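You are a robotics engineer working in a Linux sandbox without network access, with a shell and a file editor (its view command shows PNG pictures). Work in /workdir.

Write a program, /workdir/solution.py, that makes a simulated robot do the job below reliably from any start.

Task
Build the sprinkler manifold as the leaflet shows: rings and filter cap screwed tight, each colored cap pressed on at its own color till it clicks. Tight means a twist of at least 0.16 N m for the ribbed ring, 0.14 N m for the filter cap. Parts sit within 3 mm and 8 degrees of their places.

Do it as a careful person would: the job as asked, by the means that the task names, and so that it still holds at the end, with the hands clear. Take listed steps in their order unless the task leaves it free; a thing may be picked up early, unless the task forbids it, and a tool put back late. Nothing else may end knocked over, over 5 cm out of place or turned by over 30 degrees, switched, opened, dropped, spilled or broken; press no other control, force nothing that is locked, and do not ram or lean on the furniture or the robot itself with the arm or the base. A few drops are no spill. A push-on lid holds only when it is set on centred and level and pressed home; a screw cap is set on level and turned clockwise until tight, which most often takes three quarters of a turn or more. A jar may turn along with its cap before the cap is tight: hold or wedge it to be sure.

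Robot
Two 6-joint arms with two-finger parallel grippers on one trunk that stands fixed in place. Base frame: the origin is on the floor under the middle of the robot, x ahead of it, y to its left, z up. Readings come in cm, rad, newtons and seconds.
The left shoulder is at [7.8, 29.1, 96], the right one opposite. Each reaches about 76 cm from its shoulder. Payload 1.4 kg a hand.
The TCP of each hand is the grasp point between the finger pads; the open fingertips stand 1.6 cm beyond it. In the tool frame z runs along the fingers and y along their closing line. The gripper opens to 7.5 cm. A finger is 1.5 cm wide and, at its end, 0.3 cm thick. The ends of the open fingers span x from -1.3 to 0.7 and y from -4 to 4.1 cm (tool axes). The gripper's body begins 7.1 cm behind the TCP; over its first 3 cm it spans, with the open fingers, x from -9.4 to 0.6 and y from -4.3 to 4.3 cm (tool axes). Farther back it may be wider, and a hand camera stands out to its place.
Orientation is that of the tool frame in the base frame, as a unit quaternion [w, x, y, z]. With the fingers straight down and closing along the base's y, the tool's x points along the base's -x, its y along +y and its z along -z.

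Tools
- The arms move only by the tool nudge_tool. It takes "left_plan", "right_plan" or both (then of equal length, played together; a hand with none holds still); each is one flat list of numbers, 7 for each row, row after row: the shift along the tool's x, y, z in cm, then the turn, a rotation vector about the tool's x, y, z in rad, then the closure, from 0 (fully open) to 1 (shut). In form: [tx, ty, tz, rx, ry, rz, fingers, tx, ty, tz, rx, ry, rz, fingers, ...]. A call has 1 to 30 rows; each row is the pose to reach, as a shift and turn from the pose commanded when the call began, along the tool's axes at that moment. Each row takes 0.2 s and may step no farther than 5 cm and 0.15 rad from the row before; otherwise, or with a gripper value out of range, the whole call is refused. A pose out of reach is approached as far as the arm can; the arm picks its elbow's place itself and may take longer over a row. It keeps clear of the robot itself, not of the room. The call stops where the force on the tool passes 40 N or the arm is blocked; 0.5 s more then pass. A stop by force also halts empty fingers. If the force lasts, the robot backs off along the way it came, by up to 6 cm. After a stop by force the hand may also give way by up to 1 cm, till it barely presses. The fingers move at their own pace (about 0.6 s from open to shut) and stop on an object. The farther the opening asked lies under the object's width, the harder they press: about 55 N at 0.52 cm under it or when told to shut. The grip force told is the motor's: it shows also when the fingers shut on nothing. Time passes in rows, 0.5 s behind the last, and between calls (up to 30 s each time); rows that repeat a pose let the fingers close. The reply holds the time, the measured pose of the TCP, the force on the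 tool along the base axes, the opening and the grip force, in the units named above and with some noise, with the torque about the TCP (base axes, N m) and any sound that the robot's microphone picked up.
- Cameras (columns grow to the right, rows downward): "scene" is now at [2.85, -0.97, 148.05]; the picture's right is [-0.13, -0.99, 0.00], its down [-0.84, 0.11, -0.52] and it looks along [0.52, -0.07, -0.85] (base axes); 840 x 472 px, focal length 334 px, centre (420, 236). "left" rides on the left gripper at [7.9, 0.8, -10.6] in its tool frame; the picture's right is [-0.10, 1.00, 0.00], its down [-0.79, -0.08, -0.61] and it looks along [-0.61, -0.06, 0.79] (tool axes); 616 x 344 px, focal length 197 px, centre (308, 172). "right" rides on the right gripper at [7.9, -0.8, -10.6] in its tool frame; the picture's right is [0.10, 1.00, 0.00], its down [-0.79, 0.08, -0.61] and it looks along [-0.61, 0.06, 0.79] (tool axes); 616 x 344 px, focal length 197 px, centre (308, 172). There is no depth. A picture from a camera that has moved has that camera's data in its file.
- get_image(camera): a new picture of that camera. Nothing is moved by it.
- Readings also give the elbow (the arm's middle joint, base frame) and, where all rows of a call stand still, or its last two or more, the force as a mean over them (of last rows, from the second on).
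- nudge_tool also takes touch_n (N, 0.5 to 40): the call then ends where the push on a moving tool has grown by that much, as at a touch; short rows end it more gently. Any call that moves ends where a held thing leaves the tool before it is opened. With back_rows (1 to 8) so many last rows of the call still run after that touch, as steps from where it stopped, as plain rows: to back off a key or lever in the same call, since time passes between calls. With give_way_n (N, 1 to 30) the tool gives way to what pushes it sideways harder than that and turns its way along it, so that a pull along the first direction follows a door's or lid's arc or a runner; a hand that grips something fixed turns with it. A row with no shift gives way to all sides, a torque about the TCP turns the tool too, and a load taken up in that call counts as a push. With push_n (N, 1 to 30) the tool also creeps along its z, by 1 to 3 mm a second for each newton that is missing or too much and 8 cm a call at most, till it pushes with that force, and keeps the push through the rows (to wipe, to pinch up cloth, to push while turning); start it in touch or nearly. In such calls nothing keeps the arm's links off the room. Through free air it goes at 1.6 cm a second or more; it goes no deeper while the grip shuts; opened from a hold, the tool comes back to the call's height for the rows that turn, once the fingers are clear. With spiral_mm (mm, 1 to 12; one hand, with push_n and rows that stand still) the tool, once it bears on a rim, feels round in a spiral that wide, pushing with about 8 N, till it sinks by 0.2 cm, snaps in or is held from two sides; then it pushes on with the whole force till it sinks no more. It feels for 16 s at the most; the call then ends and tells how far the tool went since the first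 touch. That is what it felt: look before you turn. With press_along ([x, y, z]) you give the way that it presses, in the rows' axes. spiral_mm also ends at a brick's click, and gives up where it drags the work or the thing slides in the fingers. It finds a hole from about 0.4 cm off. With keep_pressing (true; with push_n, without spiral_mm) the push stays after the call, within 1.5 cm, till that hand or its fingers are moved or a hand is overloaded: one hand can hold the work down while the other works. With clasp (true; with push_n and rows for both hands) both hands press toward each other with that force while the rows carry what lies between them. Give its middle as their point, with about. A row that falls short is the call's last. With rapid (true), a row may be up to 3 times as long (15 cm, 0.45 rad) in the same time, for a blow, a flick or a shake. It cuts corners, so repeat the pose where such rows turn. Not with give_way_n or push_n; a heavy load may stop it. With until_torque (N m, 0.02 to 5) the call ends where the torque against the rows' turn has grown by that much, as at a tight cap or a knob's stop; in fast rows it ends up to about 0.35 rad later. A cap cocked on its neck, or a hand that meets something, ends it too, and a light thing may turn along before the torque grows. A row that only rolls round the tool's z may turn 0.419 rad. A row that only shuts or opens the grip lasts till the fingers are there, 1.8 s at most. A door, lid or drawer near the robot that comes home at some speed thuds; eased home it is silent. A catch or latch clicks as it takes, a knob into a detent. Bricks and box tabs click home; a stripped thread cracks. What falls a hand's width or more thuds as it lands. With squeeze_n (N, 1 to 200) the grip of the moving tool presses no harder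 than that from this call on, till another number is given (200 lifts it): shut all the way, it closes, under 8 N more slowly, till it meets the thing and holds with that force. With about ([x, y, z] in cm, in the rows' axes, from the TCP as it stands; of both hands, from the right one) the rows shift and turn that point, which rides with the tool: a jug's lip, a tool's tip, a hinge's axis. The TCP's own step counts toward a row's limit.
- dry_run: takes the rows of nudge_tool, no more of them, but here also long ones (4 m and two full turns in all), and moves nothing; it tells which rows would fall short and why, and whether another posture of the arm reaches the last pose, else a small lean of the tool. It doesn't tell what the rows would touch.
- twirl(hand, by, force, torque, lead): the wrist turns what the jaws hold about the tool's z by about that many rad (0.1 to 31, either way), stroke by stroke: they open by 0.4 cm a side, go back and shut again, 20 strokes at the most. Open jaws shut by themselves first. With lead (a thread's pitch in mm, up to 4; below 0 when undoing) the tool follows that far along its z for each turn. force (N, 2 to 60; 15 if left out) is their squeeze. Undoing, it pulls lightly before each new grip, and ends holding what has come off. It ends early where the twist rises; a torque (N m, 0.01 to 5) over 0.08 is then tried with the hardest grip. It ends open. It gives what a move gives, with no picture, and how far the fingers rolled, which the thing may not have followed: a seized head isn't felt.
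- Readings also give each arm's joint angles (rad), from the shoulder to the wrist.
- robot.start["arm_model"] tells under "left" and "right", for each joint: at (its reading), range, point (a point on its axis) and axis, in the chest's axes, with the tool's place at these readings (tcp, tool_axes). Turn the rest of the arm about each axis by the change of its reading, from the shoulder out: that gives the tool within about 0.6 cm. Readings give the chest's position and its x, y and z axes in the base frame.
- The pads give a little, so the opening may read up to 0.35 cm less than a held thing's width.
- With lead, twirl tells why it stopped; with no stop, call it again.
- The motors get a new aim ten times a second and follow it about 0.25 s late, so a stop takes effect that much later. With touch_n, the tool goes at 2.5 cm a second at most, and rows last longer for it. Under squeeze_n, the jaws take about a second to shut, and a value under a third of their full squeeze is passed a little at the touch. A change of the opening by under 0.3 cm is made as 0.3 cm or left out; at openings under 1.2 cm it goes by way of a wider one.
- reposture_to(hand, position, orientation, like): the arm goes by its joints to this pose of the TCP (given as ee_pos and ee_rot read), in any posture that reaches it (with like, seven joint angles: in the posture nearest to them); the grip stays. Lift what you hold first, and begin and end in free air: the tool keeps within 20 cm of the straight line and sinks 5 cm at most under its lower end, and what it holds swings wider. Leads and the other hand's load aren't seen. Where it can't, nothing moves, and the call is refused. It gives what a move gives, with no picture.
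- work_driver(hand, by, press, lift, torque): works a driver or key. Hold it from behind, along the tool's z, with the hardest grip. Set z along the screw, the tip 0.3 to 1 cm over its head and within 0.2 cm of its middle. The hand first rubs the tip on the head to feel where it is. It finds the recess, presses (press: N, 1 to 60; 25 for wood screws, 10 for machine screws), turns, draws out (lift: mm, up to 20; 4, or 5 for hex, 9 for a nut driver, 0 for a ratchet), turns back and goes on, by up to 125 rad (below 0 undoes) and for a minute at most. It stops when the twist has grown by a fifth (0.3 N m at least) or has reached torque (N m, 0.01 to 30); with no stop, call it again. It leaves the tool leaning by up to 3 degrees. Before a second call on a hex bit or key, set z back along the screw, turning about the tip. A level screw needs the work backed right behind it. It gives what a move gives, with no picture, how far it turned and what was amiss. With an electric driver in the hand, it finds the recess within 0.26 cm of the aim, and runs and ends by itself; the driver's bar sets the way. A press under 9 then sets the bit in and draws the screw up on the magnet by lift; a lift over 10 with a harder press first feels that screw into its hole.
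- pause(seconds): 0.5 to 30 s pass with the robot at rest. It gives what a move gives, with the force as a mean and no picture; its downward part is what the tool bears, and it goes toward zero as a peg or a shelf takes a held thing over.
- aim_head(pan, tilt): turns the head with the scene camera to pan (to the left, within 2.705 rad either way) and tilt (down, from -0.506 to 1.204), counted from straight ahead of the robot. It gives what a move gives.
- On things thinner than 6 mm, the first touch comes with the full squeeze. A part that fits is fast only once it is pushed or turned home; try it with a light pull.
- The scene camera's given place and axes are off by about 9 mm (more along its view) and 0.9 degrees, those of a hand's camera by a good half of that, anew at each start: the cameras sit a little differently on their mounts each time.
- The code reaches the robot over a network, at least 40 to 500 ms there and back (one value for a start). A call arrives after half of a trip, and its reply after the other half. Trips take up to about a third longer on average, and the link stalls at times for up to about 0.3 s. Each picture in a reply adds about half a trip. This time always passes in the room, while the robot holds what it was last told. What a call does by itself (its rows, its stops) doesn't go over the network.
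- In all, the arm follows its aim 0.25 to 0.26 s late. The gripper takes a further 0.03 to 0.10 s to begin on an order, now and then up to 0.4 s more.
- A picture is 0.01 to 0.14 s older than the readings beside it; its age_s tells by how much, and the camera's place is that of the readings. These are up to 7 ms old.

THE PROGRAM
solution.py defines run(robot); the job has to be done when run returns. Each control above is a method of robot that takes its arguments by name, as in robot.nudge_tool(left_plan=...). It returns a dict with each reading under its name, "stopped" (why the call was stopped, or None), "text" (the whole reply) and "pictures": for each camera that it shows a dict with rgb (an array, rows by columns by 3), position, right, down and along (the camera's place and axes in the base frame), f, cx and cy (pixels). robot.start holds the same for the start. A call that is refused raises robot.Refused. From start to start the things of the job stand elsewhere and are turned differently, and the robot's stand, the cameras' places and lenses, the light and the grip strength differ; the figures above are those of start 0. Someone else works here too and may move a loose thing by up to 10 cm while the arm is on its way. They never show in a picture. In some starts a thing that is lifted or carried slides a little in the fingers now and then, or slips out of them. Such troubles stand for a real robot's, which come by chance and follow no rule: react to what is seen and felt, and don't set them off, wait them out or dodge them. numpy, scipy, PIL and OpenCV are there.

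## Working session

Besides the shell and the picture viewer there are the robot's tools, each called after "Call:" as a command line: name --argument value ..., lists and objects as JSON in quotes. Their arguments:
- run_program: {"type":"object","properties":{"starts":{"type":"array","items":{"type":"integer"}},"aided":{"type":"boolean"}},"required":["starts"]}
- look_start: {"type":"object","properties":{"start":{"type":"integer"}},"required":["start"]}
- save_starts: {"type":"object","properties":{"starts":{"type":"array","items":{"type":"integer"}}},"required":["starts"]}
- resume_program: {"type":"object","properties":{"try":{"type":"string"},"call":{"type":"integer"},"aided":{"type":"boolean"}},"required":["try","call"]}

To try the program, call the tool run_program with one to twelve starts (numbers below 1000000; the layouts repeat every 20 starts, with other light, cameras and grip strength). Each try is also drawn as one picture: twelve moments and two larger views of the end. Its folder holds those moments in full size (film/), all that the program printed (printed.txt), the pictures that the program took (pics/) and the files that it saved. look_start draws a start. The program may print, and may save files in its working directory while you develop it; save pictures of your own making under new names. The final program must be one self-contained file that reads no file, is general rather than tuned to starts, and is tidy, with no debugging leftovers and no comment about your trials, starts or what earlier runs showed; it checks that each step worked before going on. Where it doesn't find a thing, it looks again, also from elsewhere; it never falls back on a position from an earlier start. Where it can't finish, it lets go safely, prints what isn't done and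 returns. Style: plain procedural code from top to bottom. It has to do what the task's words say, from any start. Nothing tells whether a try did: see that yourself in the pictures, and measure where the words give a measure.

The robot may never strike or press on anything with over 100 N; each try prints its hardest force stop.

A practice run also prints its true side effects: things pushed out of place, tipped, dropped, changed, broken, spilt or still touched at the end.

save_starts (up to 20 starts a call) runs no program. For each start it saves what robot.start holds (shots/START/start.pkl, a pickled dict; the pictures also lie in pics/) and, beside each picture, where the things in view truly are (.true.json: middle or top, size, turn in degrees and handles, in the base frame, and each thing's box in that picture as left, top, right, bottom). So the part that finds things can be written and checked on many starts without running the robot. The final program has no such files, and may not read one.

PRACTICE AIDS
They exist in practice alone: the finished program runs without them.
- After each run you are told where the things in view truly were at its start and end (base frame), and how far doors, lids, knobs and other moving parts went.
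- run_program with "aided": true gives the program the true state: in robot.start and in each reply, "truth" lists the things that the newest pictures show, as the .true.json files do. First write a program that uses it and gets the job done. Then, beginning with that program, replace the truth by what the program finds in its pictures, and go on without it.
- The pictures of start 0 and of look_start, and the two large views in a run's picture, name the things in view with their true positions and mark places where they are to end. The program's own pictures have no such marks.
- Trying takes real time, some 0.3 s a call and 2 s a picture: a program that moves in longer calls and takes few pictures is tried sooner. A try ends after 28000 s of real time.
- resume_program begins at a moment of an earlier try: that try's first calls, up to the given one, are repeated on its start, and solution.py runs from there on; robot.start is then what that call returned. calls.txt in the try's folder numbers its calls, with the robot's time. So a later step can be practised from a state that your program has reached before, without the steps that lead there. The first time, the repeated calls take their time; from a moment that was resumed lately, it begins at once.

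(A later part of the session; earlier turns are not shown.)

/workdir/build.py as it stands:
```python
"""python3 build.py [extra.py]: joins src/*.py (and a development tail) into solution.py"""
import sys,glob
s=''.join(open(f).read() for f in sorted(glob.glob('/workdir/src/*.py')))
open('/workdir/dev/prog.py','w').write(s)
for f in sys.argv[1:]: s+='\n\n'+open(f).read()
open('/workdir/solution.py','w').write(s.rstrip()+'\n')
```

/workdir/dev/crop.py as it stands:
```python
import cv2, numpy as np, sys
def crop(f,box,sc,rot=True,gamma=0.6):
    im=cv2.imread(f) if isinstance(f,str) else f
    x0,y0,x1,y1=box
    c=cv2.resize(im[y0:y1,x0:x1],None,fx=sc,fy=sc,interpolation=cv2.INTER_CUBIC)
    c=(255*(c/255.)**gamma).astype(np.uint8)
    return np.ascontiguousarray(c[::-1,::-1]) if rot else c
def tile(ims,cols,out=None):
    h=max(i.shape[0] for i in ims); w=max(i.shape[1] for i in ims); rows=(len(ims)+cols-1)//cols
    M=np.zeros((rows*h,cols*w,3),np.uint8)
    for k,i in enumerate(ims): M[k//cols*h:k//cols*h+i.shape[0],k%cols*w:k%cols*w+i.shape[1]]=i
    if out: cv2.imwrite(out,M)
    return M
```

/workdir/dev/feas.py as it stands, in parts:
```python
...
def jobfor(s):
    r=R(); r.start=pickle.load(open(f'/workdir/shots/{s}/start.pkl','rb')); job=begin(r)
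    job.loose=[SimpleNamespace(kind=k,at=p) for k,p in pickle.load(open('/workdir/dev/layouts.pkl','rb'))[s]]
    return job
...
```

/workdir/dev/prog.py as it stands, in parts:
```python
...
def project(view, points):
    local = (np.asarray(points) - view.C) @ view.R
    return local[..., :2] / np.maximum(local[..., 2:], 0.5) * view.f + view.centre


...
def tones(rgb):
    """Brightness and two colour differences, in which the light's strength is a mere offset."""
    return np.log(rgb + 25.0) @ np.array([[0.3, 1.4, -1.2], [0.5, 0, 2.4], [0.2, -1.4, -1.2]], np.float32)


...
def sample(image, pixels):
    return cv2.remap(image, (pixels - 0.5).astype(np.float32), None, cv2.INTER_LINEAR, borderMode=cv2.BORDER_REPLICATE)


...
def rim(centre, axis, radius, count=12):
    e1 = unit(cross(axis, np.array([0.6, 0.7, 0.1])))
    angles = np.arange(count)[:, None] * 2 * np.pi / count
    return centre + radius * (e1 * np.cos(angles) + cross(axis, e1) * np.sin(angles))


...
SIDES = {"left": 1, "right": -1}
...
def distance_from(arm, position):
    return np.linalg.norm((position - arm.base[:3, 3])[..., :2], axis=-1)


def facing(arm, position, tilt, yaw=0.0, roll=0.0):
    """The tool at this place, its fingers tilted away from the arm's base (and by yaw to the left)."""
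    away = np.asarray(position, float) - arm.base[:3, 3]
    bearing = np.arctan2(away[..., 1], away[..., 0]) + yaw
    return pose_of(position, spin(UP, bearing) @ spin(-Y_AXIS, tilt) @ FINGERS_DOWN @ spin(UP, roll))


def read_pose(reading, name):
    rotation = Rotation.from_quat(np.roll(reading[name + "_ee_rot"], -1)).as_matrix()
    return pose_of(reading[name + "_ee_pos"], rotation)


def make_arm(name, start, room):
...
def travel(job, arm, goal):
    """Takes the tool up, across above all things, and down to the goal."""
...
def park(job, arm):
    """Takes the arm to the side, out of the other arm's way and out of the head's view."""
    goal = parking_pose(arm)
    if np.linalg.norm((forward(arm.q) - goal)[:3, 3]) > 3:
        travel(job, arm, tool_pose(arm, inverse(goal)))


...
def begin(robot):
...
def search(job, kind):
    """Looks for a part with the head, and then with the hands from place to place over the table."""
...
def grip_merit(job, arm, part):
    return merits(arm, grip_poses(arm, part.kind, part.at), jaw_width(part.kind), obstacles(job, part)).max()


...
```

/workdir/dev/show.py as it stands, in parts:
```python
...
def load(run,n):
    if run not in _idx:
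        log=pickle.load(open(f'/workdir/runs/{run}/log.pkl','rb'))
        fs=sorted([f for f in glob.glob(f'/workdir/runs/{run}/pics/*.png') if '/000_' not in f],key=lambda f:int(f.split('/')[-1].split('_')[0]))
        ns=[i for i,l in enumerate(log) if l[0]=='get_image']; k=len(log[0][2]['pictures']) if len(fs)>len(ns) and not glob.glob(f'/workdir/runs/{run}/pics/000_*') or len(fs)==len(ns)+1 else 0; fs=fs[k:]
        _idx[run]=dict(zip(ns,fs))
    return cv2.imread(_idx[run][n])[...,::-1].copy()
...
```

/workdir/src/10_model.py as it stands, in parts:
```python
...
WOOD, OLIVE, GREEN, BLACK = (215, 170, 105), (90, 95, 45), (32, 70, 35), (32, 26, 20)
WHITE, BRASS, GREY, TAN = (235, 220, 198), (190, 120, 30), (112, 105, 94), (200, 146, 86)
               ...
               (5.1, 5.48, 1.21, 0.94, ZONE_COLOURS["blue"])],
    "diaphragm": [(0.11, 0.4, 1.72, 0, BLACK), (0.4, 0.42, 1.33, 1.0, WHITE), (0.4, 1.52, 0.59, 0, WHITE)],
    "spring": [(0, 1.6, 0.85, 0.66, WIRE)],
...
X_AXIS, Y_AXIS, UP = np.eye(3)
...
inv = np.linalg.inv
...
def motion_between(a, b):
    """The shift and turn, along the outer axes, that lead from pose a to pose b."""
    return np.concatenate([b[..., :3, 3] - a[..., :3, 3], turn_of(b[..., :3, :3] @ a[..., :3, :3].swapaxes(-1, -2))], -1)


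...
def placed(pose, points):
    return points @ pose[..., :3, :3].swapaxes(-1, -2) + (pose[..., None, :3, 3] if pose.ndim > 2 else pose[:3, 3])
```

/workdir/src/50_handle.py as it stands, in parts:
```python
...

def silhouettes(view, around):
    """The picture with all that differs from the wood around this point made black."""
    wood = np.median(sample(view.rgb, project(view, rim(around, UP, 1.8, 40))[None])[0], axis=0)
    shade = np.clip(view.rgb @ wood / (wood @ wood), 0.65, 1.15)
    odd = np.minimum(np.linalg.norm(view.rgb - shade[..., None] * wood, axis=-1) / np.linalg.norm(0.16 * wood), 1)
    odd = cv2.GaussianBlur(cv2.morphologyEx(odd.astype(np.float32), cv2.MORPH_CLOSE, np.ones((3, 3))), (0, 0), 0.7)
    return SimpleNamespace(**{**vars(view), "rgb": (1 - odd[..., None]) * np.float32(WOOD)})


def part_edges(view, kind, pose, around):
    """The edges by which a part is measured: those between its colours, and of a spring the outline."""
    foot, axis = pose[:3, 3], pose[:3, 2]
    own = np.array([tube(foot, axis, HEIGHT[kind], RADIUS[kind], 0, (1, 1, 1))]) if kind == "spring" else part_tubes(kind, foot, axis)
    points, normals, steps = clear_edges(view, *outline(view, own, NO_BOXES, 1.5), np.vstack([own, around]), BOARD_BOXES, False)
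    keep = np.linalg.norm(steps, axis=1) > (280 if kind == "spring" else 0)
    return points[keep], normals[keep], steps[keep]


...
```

```bash
cd /workdir/dev; cat tab.py; cat feas.py; cat plan.py; cat bias.py
```

```text
from shapes2 import *
import collections
R=collections.defaultdict(list); ims=[]
for run in sys.argv[1:]:
    S=seat(run); dz=.11 if int(run[:3])<23 else 0
    N=pickle.load(open(f'../runs/{run}/notes.pkl','rb'))
    for r in N:
        if r['tag']!='table' or 'truth' not in r or r['fit'].count<5: continue
        T=np.r_[np.array(r['truth']['centre'][:2])-S+[CUP_X,FILTER_Y],0]; k=r['kind']
        if np.linalg.norm(T-r['fit'].pose[:3,3])>1.5: continue
        cam=r['cam'].copy(); cam[2,3]+=dz; v=vw(load(run,r['n']),cam,r['f']); mask_hand(v,r['mount'],r['opening'])
        job=SimpleNamespace(built=[SimpleNamespace(kind=a,at=b+dz*UP) for a,b in r['built']]); P=r['fit'].pose.copy(); P[2,3]=0
        pr=spread((.5,.5,.5 if k!='spring' else .01),.002)
        f0=fit_part(job,v,k,P,pr,(4,3,2,2)); d0=np.linalg.norm(f0.pose[:3,3]-v.C); rel=inv(pose_of(v.C,v.R))@f0.pose; C0=v.C
        w=SimpleNamespace(**vars(v)); c=fit_camera(w,board_tubes(job),r['tool'][:3,3],spread(.4,.015),(5,3,2)); ok=c.count>=80 and c.share>=.45
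        p1=(pose_of(w.C,w.R)@rel)[:3,3]
        if k=='spring':
            p1=w.C+(p1-w.C)*w.C[2]/(w.C-p1)[2]
            if len(ims)<50 and r['n']%2: u=project(v,P[:3,3]+UP*.8).round().astype(int); ims.append(draw(silhouettes(v,P[:3,3]) if len(ims)%2 else v,[(part_edges(v,k,f0.pose,BOARD_TUBES)[0][::2],(255,0,255))],2.5,(u[0]-25,u[1]-28,u[0]+25,u[1]+28),gamma=.9))
        R[k.split()[-1]].append(np.r_[f0.pose[:3,3]-T,p1-T,ok,c.count,f0.share])
for k,a in R.items():
    a=np.array(a); g=a[:,6]>0; h=g&(a[:,7]>250)
    print(k,len(a),g.sum(),h.sum(),'share',a[:,8].mean().round(2),np.sort(a[:,8])[:3],'plain',a[:,:3].mean(0),a[:,:3].std(0),*(['board',a[g,3:6].mean(0),a[g,3:6].std(0),a[h,3:6].std(0)] if h.sum() else []))
tile(ims,10,'/workdir/pics/m1.png')
from labelled import *
import sys
class R: pass
def jobfor(s):
    r=R(); r.start=pickle.load(open(f'/workdir/shots/{s}/start.pkl','rb')); job=begin(r)
    job.loose=[SimpleNamespace(kind=k,at=p) for k,p in pickle.load(open('/workdir/dev/layouts.pkl','rb'))[s]]
    return job
if __name__=='__main__':
  for s in range(20):
    job=jobfor(s); o=[]
    for part in job.loose:
        m={n:choose_grip(job,a,part,part.at) for n,a in job.arms.items()}
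        n=max(m,key=lambda n:m[n][1]); g,me=m[n]
        d=min(distance_from(a,part.at) for a in job.arms.values())
        if me<0.9: o.append(f"{part.kind}{part.at[:2].round().astype(int).tolist()} {n[0]} d{d:.1f} m{me:.1f} t{np.arccos(-g[2,2]):.2f}")
    ease=[[round(float(merits(a,grip_poses(a,st.kind,st.at),2*GRIPS[st.kind][1]+.6,obstacles(job)).max()),1) for a in job.arms.values()] for st in [leaflet_steps()[k] for k in (0,1,2,3)]]
    print(s,len(job.loose),inv(job.room)[:2,3].round(),ease,o)
from feas import *
import prog,time
for s in range(20):
    job=jobfor(s); v=H[s]['view']; job.bare=survey_table(table_mask(v,BOARD_TUBES))[2]; t=time.time(); job.walls=leaflet_wall(job); z=zone_names(v); steps=leaflet_steps(z); o=[]
    prog.bring_nearer=lambda job,parts,taker:o.append(('early',parts[0].kind,parts[0].at[:2].round().tolist()))
    prog.clear_behind(job,steps); t=time.time()-t
    for part in job.loose:
        m=max(grip_merit(job,a,part) for a in job.arms.values())
        if m<.75:
            r=max([plan_rake(job,a,part) for a in job.arms.values()],key=lambda p:p[0]); o.append((part.kind,part.at[:2].round().tolist(),round(float(m),1),round(float(r[0]),2),r[1] is not None and round(float(np.arccos(-r[1][2,2])),2),r[2] is not None and round(np.linalg.norm(r[2]))))
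    print(s,''.join(n[0] for n in z),np.round(job.walls[0][:2]),np.round(job.walls[-1][:2]),round(t,1),o)
import sys; from show import *
import collections
def seat(run):
    job=pickle.load(open(sorted(glob.glob(f'/workdir/runs/{run}/ck_*.pkl'))[0],'rb'))[0]
    p=placed(inv(job.room),np.array([CUP_X,FILTER_Y,0])); return np.round((p[:2]-[4,4])/5)*5+[4,4]
if __name__=='__main__':
  R=collections.defaultdict(list)
  for run in sys.argv[2:]:
    S=seat(run)
    for r in pickle.load(open(f'/workdir/runs/{run}/notes.pkl','rb')):
        if r['tag'] in sys.argv[1].split(',') and 'truth' in r:
            t=r['truth']; P=r['fit'].pose if 'fit' in r else r['foot']; k=r['kind']
            if P[2,3]<2: continue
            if np.abs(P[:2,3]).max()>14.5: continue
            h=t['size'][2] if t['tilt']==0 else None
            mid=P[:3,3]+P[:3,2]*HEIGHT[k]/2
            T=np.r_[np.array(t['centre'][:2])-S+[CUP_X,FILTER_Y],np.mean(t['foot_top_z'])-74.1]
            if np.linalg.norm(mid-T)>1.5: continue
            R[k,run[4:],r['arm'][0]].append(np.r_[mid-T,t['tilt'],np.degrees(np.arccos(P[2,2])),np.arccos(-r['tool'][2,2]),r['tool'][2,3]-P[2,3]])
  for k in sorted(R):
    a=np.array(R[k]); print(*k,len(a),'err',a[:,:3].mean(0),'sd',a[:,:3].std(0),'tiltT,E',a[:,3:5].mean(0).round(1),a[:,5:].mean(0))
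```

```bash
cd /workdir; python3 build.py; cd dev; cat > far.py <<'E'
from feas import *
for s in range(20):
    job=jobfor(s); o=[]
    for part in job.loose:
        d={n:distance_from(a,part.at) for n,a in job.arms.items()}; n=min(d,key=d.get)
        if d[n]>65: o.append(f"{part.kind}{part.at[:2].round().astype(int).tolist()} {n[0]} d{d[n]:.1f} m{grip_merit(job,job.arms[n],part):.1f}")
        if np.linalg.norm(placed(inv(job.room),part.at)[:2])<30: o.append(f"NEAR {part.kind}{placed(inv(job.room),part.at)[:2].round()}")
    print(s,inv(job.room)[:2,3].round(),o)
E
python3 far.py; grep -n "rak" ../runs/021_start{0,2,3}/notes.txt | cut -c1-150 | head -70
```

```text
0 [ 53. -14.] ['bonnet[25, 39] l d71.9 m-inf', 'bonnet[25, 28] l d73.5 m-inf']
1 [ 51. -20.] ['filter cap[18, 23] l d68.8 m1.0']
2 [58. -8.] ['spring[16, -15] r d68.2 m1.0', 'coil[18, -38] r d71.6 m-0.4']
3 [ 47. -19.] ['diaphragm[27, 28] l d70.7 m0.3']
4 [ 53. -29.] ['spring[15, 22] r d65.8 m1.0', 'coil[8, -42] r d68.4 m1.0']
5 [ 53. -13.] ['bonnet[24, 30] l d72.5 m-inf', 'bonnet[14, 19] l d65.7 m1.1', 'coil[21, -27] r d69.1 m0.9']
6 [ 46. -15.] []
7 [ 52. -17.] ['filter cap[15, 18] l d67.2 m1.1']
8 [ 48. -19.] []
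9 [ 57. -18.] ['diaphragm[15, 8] r d68.3 m0.8', 'spring[15, 0] r d67.4 m1.0', 'coil[15, -6] r d66.4 m0.9', 'coil[14, -39] r d71.1 m0.3']
10 [52. -9.] ['spring[17, -1] r d65.9 m1.0', 'bonnet[24, 25] l d70.7 m0.7']
11 [ 47. -25.] ['coil[16, -41] r d67.3 m1.1']
12 [ 53. -29.] ['bonnet[20, 30] l d73.4 m-inf', 'bonnet[11, 28] r d65.4 m1.1', 'coil[5, -42] r d66.6 m1.1']
13 [ 51. -17.] ['diaphragm[15, 19] l d65.7 m1.1']
14 [ 43. -10.] ['NEAR spring[22. -8.]', 'NEAR spring[28. -7.]', 'NEAR red cap[ 24. -14.]']
15 [ 40. -32.] ['NEAR spring[27. -1.]']
16 [ 51. -25.] ['diaphragm[18, 24] r d69.3 m0.4', 'bonnet[19, 43] l d66.1 m1.1', 'diaphragm[18, 31] l d68.1 m1.0']
17 [ 53. -14.] ['spring[16, 20] l d67.9 m1.1', 'bonnet[25, 27] l d73.8 m-inf', 'coil[23, -29] r d70.8 m0.6']
18 [ 52. -20.] ['ring[21, -27] r d69.3 m0.8', 'filter cap[13, 20] r d66.3 m1.0']
19 [ 53. -15.] ['screen[19, 23] l d69.6 m1.0']
../runs/021_start2/notes.txt:380:1426 plan rake 1.826800367325757 right [ 18.04 -37.89   0.  ] [-2.92  0.67  0.  ]
../runs/021_start2/notes.txt:381:1428 rake [ 17.96 -37.68   0.  ] [ 15.3  -37.51   7.65]
../runs/021_start2/notes.txt:382:1431 rake [ 17.86 -37.49   0.  ] [ 18.31 -37.95   5.08]
../runs/021_start2/notes.txt:383:1437 raking [ 18.34 -37.61   3.73] [-4.98  0.33  3.01]
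../runs/021_start2/notes.txt:384:1438 raking [ 17.47 -37.46   3.81] [ 6.08 -1.   -1.61]
../runs/021_start2/notes.txt:385:1439 raking [ 16.57 -37.19   3.82] [ 5.09 -1.17 -1.68]
../runs/021_start3/notes.txt:45:144 plan rake 1.8836539243783457 left [26.96 28.17  0.  ] [-2.86  0.91  0.  ]
../runs/021_start3/notes.txt:47:159 rake [26.11 28.35  0.  ] [24.03 29.22  6.41]
../runs/021_start3/notes.txt:48:161 rake [26.2  28.14  0.  ] [25.99 28.44  4.06]
../runs/021_start3/notes.txt:49:172 raking [26.55 28.07  1.88] [ 4.2  -0.76 -0.35]
../runs/021_start3/notes.txt:51:173 raking [26.11 28.15  3.23] [-0.53  0.18  5.19]
../runs/021_start3/notes.txt:53:174 raking [24.65 28.63  2.01] [ 4.97 -1.4  -0.93]
../runs/021_start3/notes.txt:56:179 plan rake 1.8671625112411454 left [24.92 28.64  0.  ] [-3.81  1.22  0.  ]
../runs/021_start3/notes.txt:57:181 rake [24.02 28.91  0.  ] [21.56 29.15  6.06]
../runs/021_start3/notes.txt:58:184 rake [23.56 28.71  0.  ] [23.72 28.6   3.74]
../runs/021_start3/notes.txt:59:193 raking [23.35 28.41  1.89] [-6.14  1.59  4.4 ]
../runs/021_start3/notes.txt:60:194 raking [22.4  28.6   1.91] [ 4.81 -1.4  -1.95]
../runs/021_start3/notes.txt:61:195 raking [21.11 29.09  1.02] [ 5.14 -1.28 -3.34]
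../runs/021_start3/notes.txt:62:196 raking [20.19 29.35  0.84] [ 3.74 -1.18 -2.67]
../runs/021_start3/notes.txt:64:201 plan rake 1.8845351164236477 left [24.41 28.9   0.  ] [-2.86  0.91  0.  ]
../runs/021_start3/notes.txt:65:203 rake [23.49 29.07  0.  ] [21.04 29.31  6.19]
../runs/021_start3/notes.txt:66:206 rake [23.49 29.07  0.  ] [23.19 28.79  3.78]
../runs/021_start3/notes.txt:67:216 raking [23.36 28.69  1.81] [-3.61  1.13  4.08]
../runs/021_start3/notes.txt:68:217 raking [22.53 28.99  1.99] [ 4.58 -0.94 -1.44]
../runs/021_start3/notes.txt:69:218 raking [21.61 29.28  1.95] [ 3.83 -0.98 -0.36]
```

```bash
cd /workdir; python3 - <<'E'
import re
p='src/10_model.py'; s=open(p).read()
s=s.replace('[(0.11, 0.4, 1.72, 0, BLACK), (0.4, 0.42, 1.33, 1.0, WHITE), (0.4, 1.52, 0.59, 0, WHITE)]','[(0.11, 0.4, 1.7, 0, BLACK), (0.4, 0.42, 1.31, 0.99, WHITE), (0.4, 1.52, 0.58, 0, WHITE)]')
open(p,'w').write(s)
E
python3 build.py; cd dev; time python3 tab.py 021_start{0,2,3,6,9,14}
```

```text
screen 26 13 0 share 0.85 [0.3  0.7  0.77] plain [-0.07  0.12  0.06] [0.28 0.32 0.17]
diaphragm 124 59 15 share 0.96 [0.44 0.63 0.72] plain [-0.37  0.04  0.54] [0.24 0.26 0.24] board [-0.35 -0.11  0.53] [0.14 0.22 0.24] [0.15 0.22 0.2 ]
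spring 106 70 32 share 0.69 [0.02 0.24 0.26] plain [ 0.03  0.12 -0.  ] [0.16 0.23 0.  ] board [-0.04  0.01  0.  ] [0.09 0.1  0.  ] [0.09 0.06 0.  ]
bonnet 17 7 3 share 0.92 [0.81 0.82 0.84] plain [0.08 0.31 0.01] [0.17 0.23 0.11] board [-0.09  0.02  0.08] [0.05 0.06 0.09] [0.04 0.02 0.04]
ring 7 7 1 share 0.71 [0.63 0.63 0.69] plain [-0.19 -0.09  0.13] [0.08 0.08 0.03] board [-0.23 -0.08  0.17] [0.09 0.05 0.07] [0. 0. 0.]
coil 13 2 0 share 0.89 [0.8  0.82 0.82] plain [ 0.   -0.07  0.01] [0.07 0.07 0.08]
cap 10 9 5 share 0.86 [0.49 0.6  0.8 ] plain [-0.01  0.05 -0.05] [0.2  0.1  0.32] board [ 0.03  0.03 -0.02] [0.21 0.1  0.36] [0.25 0.06 0.42]
real	0m21.427s
user	0m20.626s
sys	0m0.796s
```

View /workdir/pics/m1.png

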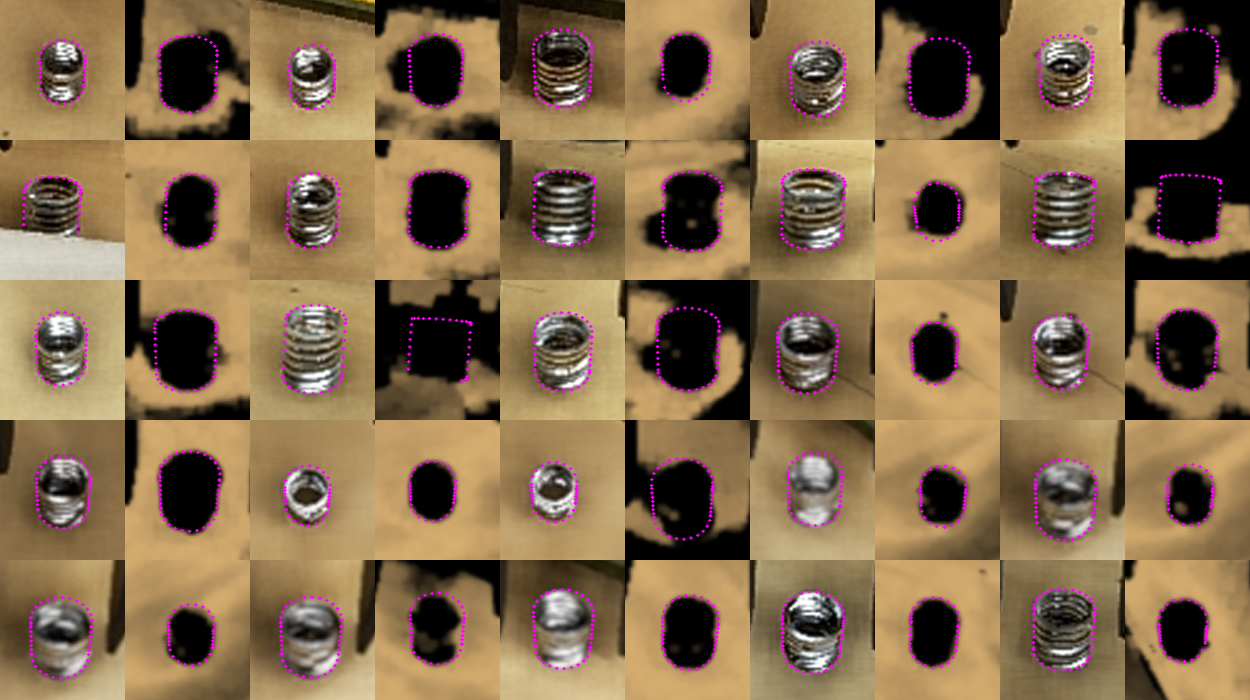

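```bash
cd /workdir; python3 - <<'E'
p='src/50_handle.py'; s=open(p).read()
a=s.index('def silhouettes'); b=s.index('def part_edges')
s=s[:a]+'''def silhouettes(view, around):
    """The picture with all made black that is finely striped, or greyer than the wood around this point."""
    shades, box = tones(view.rgb), np.ones((5, 5))
    wood = np.median(sample(shades, project(view, rim(around, UP, 1.8, 40))[None])[0], axis=0)
    stripes = cv2.morphologyEx(shades[..., 0], cv2.MORPH_CLOSE, box) - cv2.morphologyEx(shades[..., 0], cv2.MORPH_OPEN, box)
    odd = np.clip(np.maximum(stripes / 0.25, (wood[1] - shades[..., 1]) / 0.35) - 0.3, 0, 1)
    odd = cv2.GaussianBlur(cv2.morphologyEx(odd.astype(np.float32), cv2.MORPH_CLOSE, np.ones((3, 3))), (0, 0), 0.7)
    return SimpleNamespace(**{**vars(view), "rgb": (1 - odd[..., None]) * np.float32(WOOD)})


'''+s[b:]
open(p,'w').write(s)
E
python3 build.py; cd dev; sed -i 's/pr=spread((.5,.5,.5 if k!=.spring. else .01),.002)/pr=spread((.5,.5,.01),.002)/; s/        if k==.spring.:$/        p1=w.C+(p1-w.C)*w.C[2]\/(w.C-p1)[2]\n        if k=="spring":/' tab.py;  time python3 tab.py 021_start{0,2,3,6,9,14}
```

```text
screen 26 13 0 share 0.76 [0.28 0.48 0.57] plain [-0.02  0.1   0.  ] [0.27 0.36 0.01]
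diaphragm 124 59 15 share 0.72 [0.44 0.48 0.49] plain [-0.09  0.15  0.  ] [0.27 0.28 0.  ] board [-0.08  0.01 -0.  ] [0.11 0.11 0.  ] [0.08 0.06 0.  ]
spring 106 70 32 share 0.87 [0.28 0.34 0.43] plain [-0.   0.1 -0. ] [0.14 0.22 0.  ] board [-0.05  0.   -0.  ] [0.07 0.11 0.  ] [0.06 0.07 0.  ]
bonnet 17 7 3 share 0.91 [0.81 0.83 0.85] plain [0.08 0.34 0.  ] [0.11 0.18 0.01] board [-0.05  0.04  0.  ] [0.03 0.07 0.  ] [0.02 0.01 0.  ]
ring 7 7 1 share 0.67 [0.56 0.57 0.58] plain [-0.02 -0.1   0.  ] [0.05 0.07 0.  ] board [-0.01 -0.09  0.  ] [0.02 0.05 0.  ] [0. 0. 0.]
coil 13 2 0 share 0.78 [0.24 0.37 0.8 ] plain [ 0.08 -0.07  0.  ] [0.2  0.08 0.01]
cap 10 9 5 share 0.76 [0.42 0.49 0.6 ] plain [-0.09  0.06 -0.  ] [0.08 0.08 0.  ] board [-0.03  0.05  0.  ] [0.08 0.08 0.  ] [0.11 0.09 0.  ]
real	0m20.171s
user	0m19.712s
sys	0m0.674s
```

View /workdir/pics/m1.png

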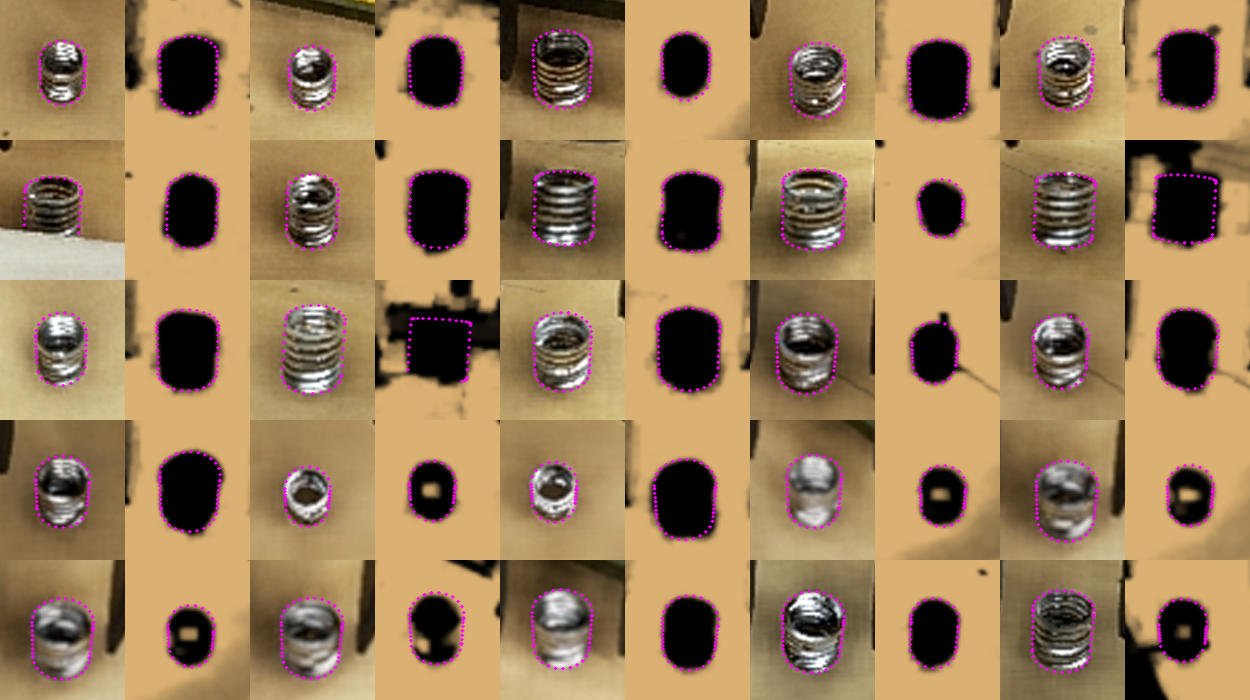

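```bash
cd /workdir; cat > exp/body.py <<'E'
import pickle
def run(robot):
    out=[]
    for name in ('right',):
        arm=make_arm(name,robot.start,np.eye(4)); now=read_pose(robot.start,name); s=SIDES[name]
        for tilt in (0,0.35,0.7):
            for z in (76,84,92):
                for bearing in (-0.9,-0.45,0,0.4,0.7,0.9,1.1,1.3):
                    d=np.array([np.cos(bearing),-s*np.sin(bearing),0]); base=arm.base[:3,3]*[1,1,0]+z*UP
                    poses=np.array([facing(arm,base+r*d,tilt) for r in np.arange(54,11,-2)])
                    rows=motion_between(np.eye(4),inv(now)@poses)
                    r=robot.dry_run(**{name+'_plan':np.c_[rows,np.zeros(len(rows))].ravel().tolist()})
                    out.append((name,tilt,z,bearing,poses,r['text']))
                    if len(out) in (1,7): print(r['text'][:900])
    pickle.dump(out,open('body.pkl','wb'))
E
python3 build.py exp/body.py
```

```text
(no output)
```

Call:
run_program --starts '[14]' --aided true

```text
start 14: the program ran to its end; ended at 17 s after 72 calls; force stops 0; side effects: none; picture: runs/023_start14/film.png
truly, at the start (base frame, cm): valve diaphragm middle [43.2, 16.2, 74.8], turned -160.0 degrees; valve spring middle [21.0, -6.7, 74.8], turned -67.0 degrees; valve bonnet middle [61.2, 19.4, 75.3], turned 147.0 degrees; solenoid coil middle [28.0, -28.2, 75.5], turned 8.0 degrees; valve diaphragm middle [26.9, 31.6, 74.8], turned -56.0 degrees; valve spring middle [26.6, -6.3, 74.8], turned 22.0 degrees; valve bonnet middle [30.4, 19.0, 75.3], turned -53.0 degrees; solenoid coil middle [48.2, -50.0, 75.5], turned 81.0 degrees; valve diaphragm middle [48.9, 24.2, 74.8], turned -68.0 degrees; valve spring middle [56.6, -7.2, 74.8], turned -113.0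 degrees; valve bonnet middle [40.8, 31.1, 75.3], turned 60.0 degrees; solenoid coil middle [53.8, -28.0, 75.5], turned -174.0 degrees; filter screen middle [56.0, 10.1, 76.8], turned -82.0 degrees; ribbed ring middle [32.3, -40.4, 74.7], turned 38.0 degrees; red zone cap middle [23.2, -12.7, 74.7], turned -138.0 degrees; ribbed ring middle [43.4, -35.5, 74.7], turned -43.0 degrees
truly, at the end (base frame, cm): valve diaphragm middle [43.2, 16.2, 74.8], turned -160.0 degrees; valve spring middle [21.0, -6.7, 74.8], turned -67.0 degrees; valve bonnet middle [61.2, 19.4, 75.3], turned 147.0 degrees; solenoid coil middle [28.0, -28.2, 75.5], turned 8.0 degrees; valve diaphragm middle [26.9, 31.6, 74.8], turned -56.0 degrees; valve spring middle [26.6, -6.3, 74.8], turned 22.0 degrees; valve bonnet middle [30.4, 19.0, 75.3], turned -53.0 degrees; solenoid coil middle [48.2, -50.0, 75.5], turned 81.0 degrees; valve diaphragm middle [48.9, 24.2, 74.8], turned -68.0 degrees; valve spring middle [56.6, -7.2, 74.8], turned -113.0 degrees; valve bonnet middle [40.8, 31.1, 75.3], turned 60.0 degrees; solenoid coil middle [53.8, -28.0, 75.5], turned -174.0 degrees; filter screen middle [56.0, 10.1, 76.8], turned -82.0 degrees; ribbed ring middle [32.3, -40.4, 74.7], turned 38.0 degrees; red zone cap middle [23.2, -12.7, 74.7], turned -138.0 degrees; ribbed ring middle [43.4, -35.5, 74.7], turned -43.0 degrees
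right hand would fall short: row 1, 2, 3, 20, 21, 22 (row 1: the arm can't take that pose from this posture; short by 6.9 cm and 0.157 rad; no clear posture reaches the last pose from here)
right hand would fall short: row 1, 2, 3, 4, 5, 6, 7, 8, 9, 10, 11, 12, 13, 14, 15, 16, 17, 18, 19, 20, 21, 22 (row 1: the arm would meet the other arm; short by 19.6 cm and 0.332 rad; no clear posture reaches the last pose from here)
```

```bash
cd /workdir/dev; python3 - <<'E'
import pickle,re,numpy as np
for name,tilt,z,b,poses,t in pickle.load(open('../runs/023_start14/body.pkl','rb')):
    m=re.search(r'row ([\d, ]+) \(row \d+: ([^;]*)',t)
    rows=set(map(int,m.group(1).split(','))) if m else set()
    print(tilt,z,b,''.join('x' if k+1 in rows else '.' for k in range(22)),m and m.group(2)[8:30], end=' | ' if b not in (0.4,1.3) else '\n')
E
```

```text
0 76 -0.9 xxx................xxx can't take that pose f | 0 76 -0.45 xxx.................xx can't take that pose f | 0 76 0 xxx.................xx at its end (1 is at th | 0 76 0.4 xxx.................xx can't take that pose f
0 76 0.7 xxx...............xxxx can't take that pose f | 0 76 0.9 xxxxxxxxx......xxxxxxx would meet the other a | 0 76 1.1 xxxxxxxxxxxxxxxxxxxxxx would meet the other a | 0 76 1.3 xxxxxxxxxxxxxxxxxxxxxx would meet the other a
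0 84 -0.9 xxx................xxx at its end (1 is at th | 0 84 -0.45 xxx................xxx at its end (1 is at th | 0 84 0 xxx................xxx at its end (1 is at th | 0 84 0.4 xxx................xxx at its end (1 is at th
0 84 0.7 xxx................xxx at its end (1 is at th | 0 84 0.9 xxxxxxxxxxxxxxxxxxxxxx would meet the other a | 0 84 1.1 xxxxxxxxxxxxxxxxxxxxxx would meet the other a | 0 84 1.3 xxxxxxxxxxxxxxxxxxxxxx would meet the other a
0 92 -0.9 xxxxx................x at its end (1 is at th | 0 92 -0.45 xxxxx................x at its end (1 is at th | 0 92 0 xxxxx................x at its end (1 is at th | 0 92 0.4 xxxxx................x at its end (1 is at th
0 92 0.7 xxxxx................x at its end (1 is at th | 0 92 0.9 xxxxxxxxxxxx.........x at its end (1 is at th | 0 92 1.1 xxxxxxxxxxx..........x would meet the other a | 0 92 1.3 xxxxxxxxxx...........x would meet the other a
0.35 76 -0.9 ............xxxxxxxxxx would meet the robot's | 0.35 76 -0.45 ...............xxxxxxx would meet the robot's | 0.35 76 0 ................xxxxxx would meet the robot's | 0.35 76 0.4 ...............xxxxxxx would meet the robot's
0.35 76 0.7 ..............xxxxxxxx would meet the robot's | 0.35 76 0.9 xx..........xxxxxxxxxx would meet the other a | 0.35 76 1.1 xxxxxxxx.xxxxxxxxxxxxx would meet the other a | 0.35 76 1.3 xxxxxxxxxxxxxxxxxxxxxx would meet the other a
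0.35 84 -0.9 ..................xxxx would meet the robot's | 0.35 84 -0.45 ..................xxxx would meet the robot's | 0.35 84 0 ..................xxxx would meet the robot's | 0.35 84 0.4 ..................xxxx would meet the robot's
0.35 84 0.7 ..................xxxx would meet the robot's | 0.35 84 0.9 xxxxxxxxxxxxxxxxxxxxxx would meet the other a | 0.35 84 1.1 xxxxxxxxxx.xxxxxxxxxxx would meet the other a | 0.35 84 1.3 xxxxxxxxxxxxxxxxxxxxxx would meet the other a
0.35 92 -0.9 x.................xxxx can't take that pose f | 0.35 92 -0.45 ..................xxxx would meet the robot's | 0.35 92 0 x.................xxxx can't take that pose f | 0.35 92 0.4 ..................xxxx would meet the robot's
0.35 92 0.7 x.................xxxx can't take that pose f | 0.35 92 0.9 xxxxxx............xxxx would meet the other a | 0.35 92 1.1 xxxxxxx...........xxxx would meet the other a | 0.35 92 1.3 xxxxxxxxx.........xxxx would meet the other a
0.7 76 -0.9 ...........xxxxxxxxxxx would meet the robot's | 0.7 76 -0.45 ..............xxxxxxxx would meet the robot's | 0.7 76 0 ...............xxxxxxx would meet the robot's | 0.7 76 0.4 ..............xxxxxxxx would meet the robot's
0.7 76 0.7 .............xxxxxxxxx would meet the robot's | 0.7 76 0.9 ...........xxxxxxxxxxx would meet the robot's | 0.7 76 1.1 xxxxx...xxxxxxxxxxxxxx would meet the other a | 0.7 76 1.3 xxxxxxxxxxxxxxxxxxxxxx would meet the robot's
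0.7 84 -0.9 ................xxxxxx would meet the robot's | 0.7 84 -0.45 .................xxxxx would meet the robot's | 0.7 84 0 ..................xxxx would meet the robot's | 0.7 84 0.4 ..................xxxx would meet the robot's
0.7 84 0.7 .................xxxxx would meet the robot's | 0.7 84 0.9 xxx............xxxxxxx would meet the other a | 0.7 84 1.1 xxxxxx....xxxxxxxxxxxx would meet the other a | 0.7 84 1.3 xxxxxxxxxxxxxxxxxxxxxx would meet the robot's
0.7 92 -0.9 ................xxxxxx would meet the robot's | 0.7 92 -0.45 ................xxxxxx would meet the robot's | 0.7 92 0 ................xxxxxx would meet the robot's | 0.7 92 0.4 ................xxxxxx would meet the robot's
0.7 92 0.7 ................xxxxxx would meet the robot's | 0.7 92 0.9 x...............xxxxxx would meet the other a | 0.7 92 1.1 xxx.............xxxxxx would meet the other a | 0.7 92 1.3 xxxxx...........xxxxxx would meet the other a
```

```bash
cd /workdir; cat > exp/body.py <<'E'
import pickle
def run(robot):
    out=[]; job=begin(robot); job.built=[]
    for arm in job.arms.values(): park(job,arm)
    arm=job.arms['right']; name='right'; travel(job,arm,facing(arm,placed(job.room,np.array([40,-20,96.])),0.3))
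    r=robot.pause(seconds=0.5); arm=make_arm(name,robot.start,np.eye(4)); now=read_pose(r,name); s=SIDES[name]
    for tilt,yaw in ((0,0),(0.35,0),(0.7,0),(0,-1.2),(0,1.2)):
        for z in (76,81,86,93):
            for bearing in (-1.2,-0.8,-0.4,0,0.4,0.7,0.9,1.1,1.3):
                d=np.array([np.cos(bearing),-s*np.sin(bearing),0]); base=arm.base[:3,3]*[1,1,0]+z*UP
                poses=np.array([facing(arm,base+r*d,tilt,yaw) for r in np.arange(42,12,-1)])
                rows=motion_between(np.eye(4),inv(now)@poses)
                r=robot.dry_run(**{name+'_plan':np.c_[rows,np.zeros(len(rows))].ravel().tolist()})
                out.append((name,(tilt,yaw),z,bearing,poses,r['text']))
    pickle.dump(out,open('body.pkl','wb'))
E
python3 build.py exp/body.py
```

```text
(no output)
```

Call:
run_program --starts '[6]' --aided true

```text
start 6: the program ran to its end; ended at 23 s after 184 calls; force stops 0; side effects: none; picture: runs/024_start6/film.png
truly, at the start (base frame, cm): valve diaphragm middle [57.3, 10.1, 74.8], turned -133.0 degrees; valve spring middle [34.2, -15.9, 74.8], turned 110.0 degrees; valve bonnet middle [35.4, 8.6, 75.3], turned 61.0 degrees; solenoid coil middle [48.4, -52.9, 75.5], turned -19.0 degrees; valve diaphragm middle [60.3, -16.3, 74.8], turned 82.0 degrees; valve spring middle [34.0, -4.0, 74.8], turned 18.0 degrees; valve bonnet middle [36.9, 32.1, 75.3], turned 64.0 degrees; solenoid coil middle [64.1, -46.0, 75.5], turned -13.0 degrees; valve diaphragm middle [30.9, 19.1, 74.8], turned 85.0 degrees; valve spring middle [27.7, -44.1, 74.8], turned -4.0 degrees; valve bonnet middle [47.8, 24.4, 75.3], turned 46.0 degrees; solenoid coil middle [56.2, -44.1, 75.5], turned -76.0 degrees; filter screen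 middle [58.8, 31.4, 76.8], turned -50.0 degrees; ribbed ring middle [38.7, -43.3, 74.7], turned -84.0 degrees; red zone cap middle [32.4, -26.7, 74.7], turned 47.0 degrees; ribbed ring middle [51.6, -35.4, 74.7], turned 85.0 degrees
truly, at the end (base frame, cm): valve diaphragm middle [57.3, 10.1, 74.8], turned -133.0 degrees; valve spring middle [34.2, -15.9, 74.8], turned 110.0 degrees; valve bonnet middle [35.4, 8.6, 75.3], turned 61.0 degrees; solenoid coil middle [48.4, -52.9, 75.5], turned -19.0 degrees; valve diaphragm middle [60.3, -16.3, 74.8], turned 82.0 degrees; valve spring middle [34.0, -4.0, 74.8], turned 18.0 degrees; valve bonnet middle [36.9, 32.1, 75.3], turned 64.0 degrees; solenoid coil middle [64.1, -46.0, 75.5], turned -13.0 degrees; valve diaphragm middle [30.9, 19.1, 74.8], turned 85.0 degrees; valve spring middle [27.7, -44.1, 74.8], turned -4.0 degrees; valve bonnet middle [47.8, 24.4, 75.3], turned 46.0 degrees; solenoid coil middle [56.2, -44.1, 75.5], turned -76.0 degrees; filter screen middle [58.8, 31.4, 76.8], turned -50.0 degrees; ribbed ring middle [38.7, -43.3, 74.7], turned -84.0 degrees; red zone cap middle [32.4, -26.7, 74.7], turned 47.0 degrees; ribbed ring middle [51.6, -35.4, 74.7], turned 85.0 degrees
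```

```bash
cd /workdir/dev; cat > body.py <<'E'
from show import *
import re,collections
D=[]
for name,tilt,z,b,poses,t in pickle.load(open('../runs/024_start6/body.pkl','rb')):
    m=re.search(r'row ([\d, ]+) \(row \d+: ([^;]*)',t)
    rows=set(map(int,m.group(1).split(','))) if m else set()
    bad=np.array([k+1 in rows for k in range(30)]); why=m and ('b' if 'body' in m.group(2) else 'o' if 'other' in m.group(2) else 'j')
    D.append((tilt,z,b,poses,bad,why))
if __name__=='__main__':
  for tilt,z,b,poses,bad,why in D:
    r=np.arange(42,12,-1)[~bad]
    if b==-1.2: print('\n',tilt,z,end=': ')
    print((f'{r.min()}'+(f'-{r.max()}' if r.max()<42 else '') if len(r) else '--')+(why or ''),end=' ')
E
python3 body.py
```

```text
 (0, 0) 76: 19b 18b 15b 15b 15b 20b 25b 36b --b 
 (0, 0) 81: 17b 17b 17b 17b 17b 19b 25b 35b --b 
 (0, 0) 86: 17b 17b 17b 17b 17b 18b 23b 32b --b 
 (0, 0) 93: 13 13 13 13 13 13 13 13 13 
 (0.35, 0) 76: 28b 30b 26b 24b 25b 27b 30b 38b --b 
 (0.35, 0) 81: 21b 20b 19b 18b 18b 21b 27b 37b --b 
 (0.35, 0) 86: 21b 21b 21b 21b 21b 21b 23b 32b --b 
 (0.35, 0) 93: 18b 18b 18b 18b 18b 18b 18b 18b 18b 
 (0.7, 0) 76: 30b 32b 28b 26b 27b 29b 32b 40b --b 
 (0.7, 0) 81: 30b 32b 28b 26b 27b 29b 32b 40b --b 
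 (0.7, 0) 86: 24b 22b 21b 20b 20b 21b 23b 32b --b 
 (0.7, 0) 93: 23b 23b 23b 23b 23b 23b 23b 23b 23b 
 (0, -1.2) 76: 20b 23b 18b 17b 17b 18b 21b 26b --b 
 (0, -1.2) 81: 20b 23b 18b 16b 16b 18b 20b 26b --b 
 (0, -1.2) 86: 18b 21b 16b 15b 15b 17b 20b 25b 42b 
 (0, -1.2) 93: 13 13 13 13 13 13 13 13 13 
 (0, 1.2) 76: 21b 19b 17b 17b 19b 25b 33b --b --b 
 (0, 1.2) 81: 21b 19b 16b 16b 18b 24b 31b --b --b 
 (0, 1.2) 86: 19b 18b 15b 15b 16b 19b 24b 32b --b 
 (0, 1.2) 93: 13 13 13 13 13 13 13 13 13 
```

```bash
cd /workdir/dev; python3 - <<'E'
from body import *
cam=np.array([7.9+0.9,-0.8,-10.6-1.2]); rows=collections.defaultdict(list)
for tilt,z,b,poses,bad,why in D:
    if bad.any() and (~bad).any():
        k=np.flatnonzero(~bad).max(); rows[tilt,z].append(placed(poses[k],cam))
for k,a in rows.items(): print(k,'z',a[0][2].round(),' '.join(f'({p[0]:.0f},{p[1]:.0f})' for p in a))
E
```

```text
((0, 0), 76) z 88.0 (9,-40) (12,-37) (11,-33) (12,-31) (12,-28) (15,-23) (17,-18) (19,-6)
((0, 0), 81) z 93.0 (8,-38) (11,-36) (13,-34) (14,-31) (14,-28) (14,-24) (17,-18) (19,-7)
((0, 0), 86) z 98.0 (8,-38) (11,-36) (13,-34) (14,-31) (14,-28) (14,-25) (15,-19) (17,-10)
((0.35, 0), 76) z 84.0 (11,-45) (18,-43) (18,-36) (18,-31) (18,-26) (18,-21) (18,-17) (18,-7)
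((0.35, 0), 81) z 89.0 (8,-38) (11,-36) (12,-33) (12,-31) (12,-29) (13,-25) (16,-19) (18,-8)
((0.35, 0), 86) z 94.0 (8,-38) (11,-37) (14,-34) (15,-31) (14,-27) (13,-25) (13,-22) (16,-13)
((0.35, 0), 93) z 101.0 (7,-36) (9,-35) (11,-33) (12,-31) (12,-29) (11,-27) (10,-26) (9,-25) (8,-25)
((0.7, 0), 76) z 79.0 (11,-45) (18,-43) (18,-36) (18,-31) (18,-26) (18,-21) (18,-17) (18,-7)
((0.7, 0), 81) z 84.0 (11,-45) (18,-43) (18,-36) (18,-31) (18,-26) (18,-21) (18,-17) (18,-7)
((0.7, 0), 86) z 89.0 (9,-39) (11,-36) (12,-33) (12,-31) (12,-29) (12,-26) (12,-24) (15,-15)
((0.7, 0), 93) z 96.0 (8,-38) (11,-37) (14,-34) (15,-31) (14,-27) (13,-25) (12,-24) (11,-23) (9,-22)
((0, -1.2), 76) z 88.0 (19,-42) (25,-38) (22,-28) (19,-22) (15,-18) (12,-15) (10,-12) (9,-7)
((0, -1.2), 81) z 93.0 (19,-42) (25,-38) (22,-28) (18,-22) (14,-18) (12,-15) (10,-12) (9,-7)
((0, -1.2), 86) z 98.0 (18,-40) (24,-37) (20,-27) (17,-22) (13,-18) (11,-16) (10,-12) (9,-8) (9,9)
((0, 1.2), 76) z 88.0 (5,-50) (11,-48) (16,-43) (21,-38) (25,-31) (29,-22) (32,-11)
((0, 1.2), 81) z 93.0 (5,-50) (11,-48) (15,-43) (20,-38) (24,-32) (28,-23) (30,-13)
((0, 1.2), 86) z 98.0 (4,-49) (11,-47) (14,-43) (19,-38) (22,-33) (24,-26) (26,-18) (27,-8)
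```

```bash
cd /workdir/dev; python3 - <<'E'
from body import *
from scipy.optimize import differential_evolution
P=np.vstack([d[3] for d in D]); B=np.concatenate([d[4] for d in D])
for pt in ([-4.4,0,-16.6],):
  rows=collections.defaultdict(list)
  for tilt,z,b,poses,bad,why in D:
    if bad.any() and (~bad).any():
        k=np.flatnonzero(~bad).max(); rows[tilt,z].append(placed(poses[k],np.array(pt)))
  for k,a in rows.items(): print(k,'z',a[0][2].round(),' '.join(f'({p[0]:.0f},{p[1]:.0f})' for p in a))
W=placed(P,np.array([[-4.4,0,-16.6]]))[:,0]; C=placed(P,np.array([[7.9,0,-10.6]]))[:,0]; T=P[:,:3,3]
def model(p):
    return (np.hypot(W[:,0],W[:,1])<p[0])&(W[:,2]<p[1]) | (C[:,0]<p[2])&(np.abs(C[:,1])<47)&(C[:,2]<p[3]) | (np.hypot(W[:,0]-6,W[:,1]+30)<p[4])|(np.hypot(C[:,0]-6,C[:,1]+30)<p[5])
r=differential_evolution(lambda p:(model(p)&~B).sum()+6*(~model(p)&B).sum(),[(15,35),(90,115),(10,25),(80,100),(10,30),(5,20)],seed=0,tol=1e-4)
print(r.x,(model(r.x)&~B).sum(),(~model(r.x)&B).sum(),B.sum(),len(B))
E
```

```text
((0, 0), 76) z 93.0 (14,-52) (22,-46) (24,-38) (25,-30) (24,-22) (25,-14) (24,-7) (24,6)
((0, 0), 81) z 98.0 (14,-50) (21,-45) (26,-38) (27,-30) (26,-22) (24,-15) (24,-7) (24,5)
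((0, 0), 86) z 103.0 (14,-50) (21,-45) (26,-38) (27,-30) (26,-22) (23,-16) (23,-9) (23,2)
((0.35, 0), 76) z 93.0 (16,-55) (26,-50) (29,-40) (28,-30) (28,-21) (25,-14) (24,-8) (23,2)
((0.35, 0), 81) z 98.0 (13,-48) (19,-43) (22,-37) (22,-30) (21,-24) (21,-17) (22,-10) (22,2)
((0.35, 0), 86) z 103.0 (13,-48) (20,-44) (24,-38) (25,-30) (24,-22) (21,-17) (19,-13) (20,-3)
((0.35, 0), 93) z 110.0 (12,-45) (17,-42) (21,-36) (22,-30) (21,-24) (19,-19) (16,-17) (13,-15) (10,-14)
((0.7, 0), 76) z 92.0 (14,-51) (23,-48) (25,-38) (25,-30) (24,-22) (23,-16) (21,-11) (21,-1)
((0.7, 0), 81) z 97.0 (14,-51) (23,-48) (25,-38) (25,-30) (24,-22) (23,-16) (21,-11) (21,-1)
((0.7, 0), 86) z 102.0 (12,-46) (16,-41) (19,-35) (19,-30) (18,-25) (16,-21) (16,-18) (17,-8)
((0.7, 0), 93) z 109.0 (12,-45) (17,-41) (20,-36) (22,-30) (20,-24) (18,-20) (16,-18) (13,-16) (10,-15)
((0, -1.2), 76) z 93.0 (10,-52) (20,-51) (22,-41) (25,-34) (25,-27) (24,-21) (23,-15) (22,-7)
((0, -1.2), 81) z 98.0 (10,-52) (20,-51) (22,-41) (24,-34) (24,-27) (24,-21) (23,-16) (22,-7)
((0, -1.2), 86) z 103.0 (9,-50) (19,-49) (21,-41) (23,-34) (23,-27) (23,-21) (23,-16) (22,-8) (22,11)
((0, 1.2), 76) z 93.0 (18,-50) (23,-42) (25,-33) (25,-26) (23,-18) (24,-10) (24,-0)
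((0, 1.2), 81) z 98.0 (18,-50) (23,-42) (24,-33) (24,-26) (22,-19) (23,-10) (23,-2)
((0, 1.2), 86) z 103.0 (17,-48) (23,-41) (23,-33) (23,-26) (21,-19) (19,-14) (19,-7) (18,2)
[ 24.89 104.39  18.94  84.22  20.4   10.09] 507 25 1774 5400
```

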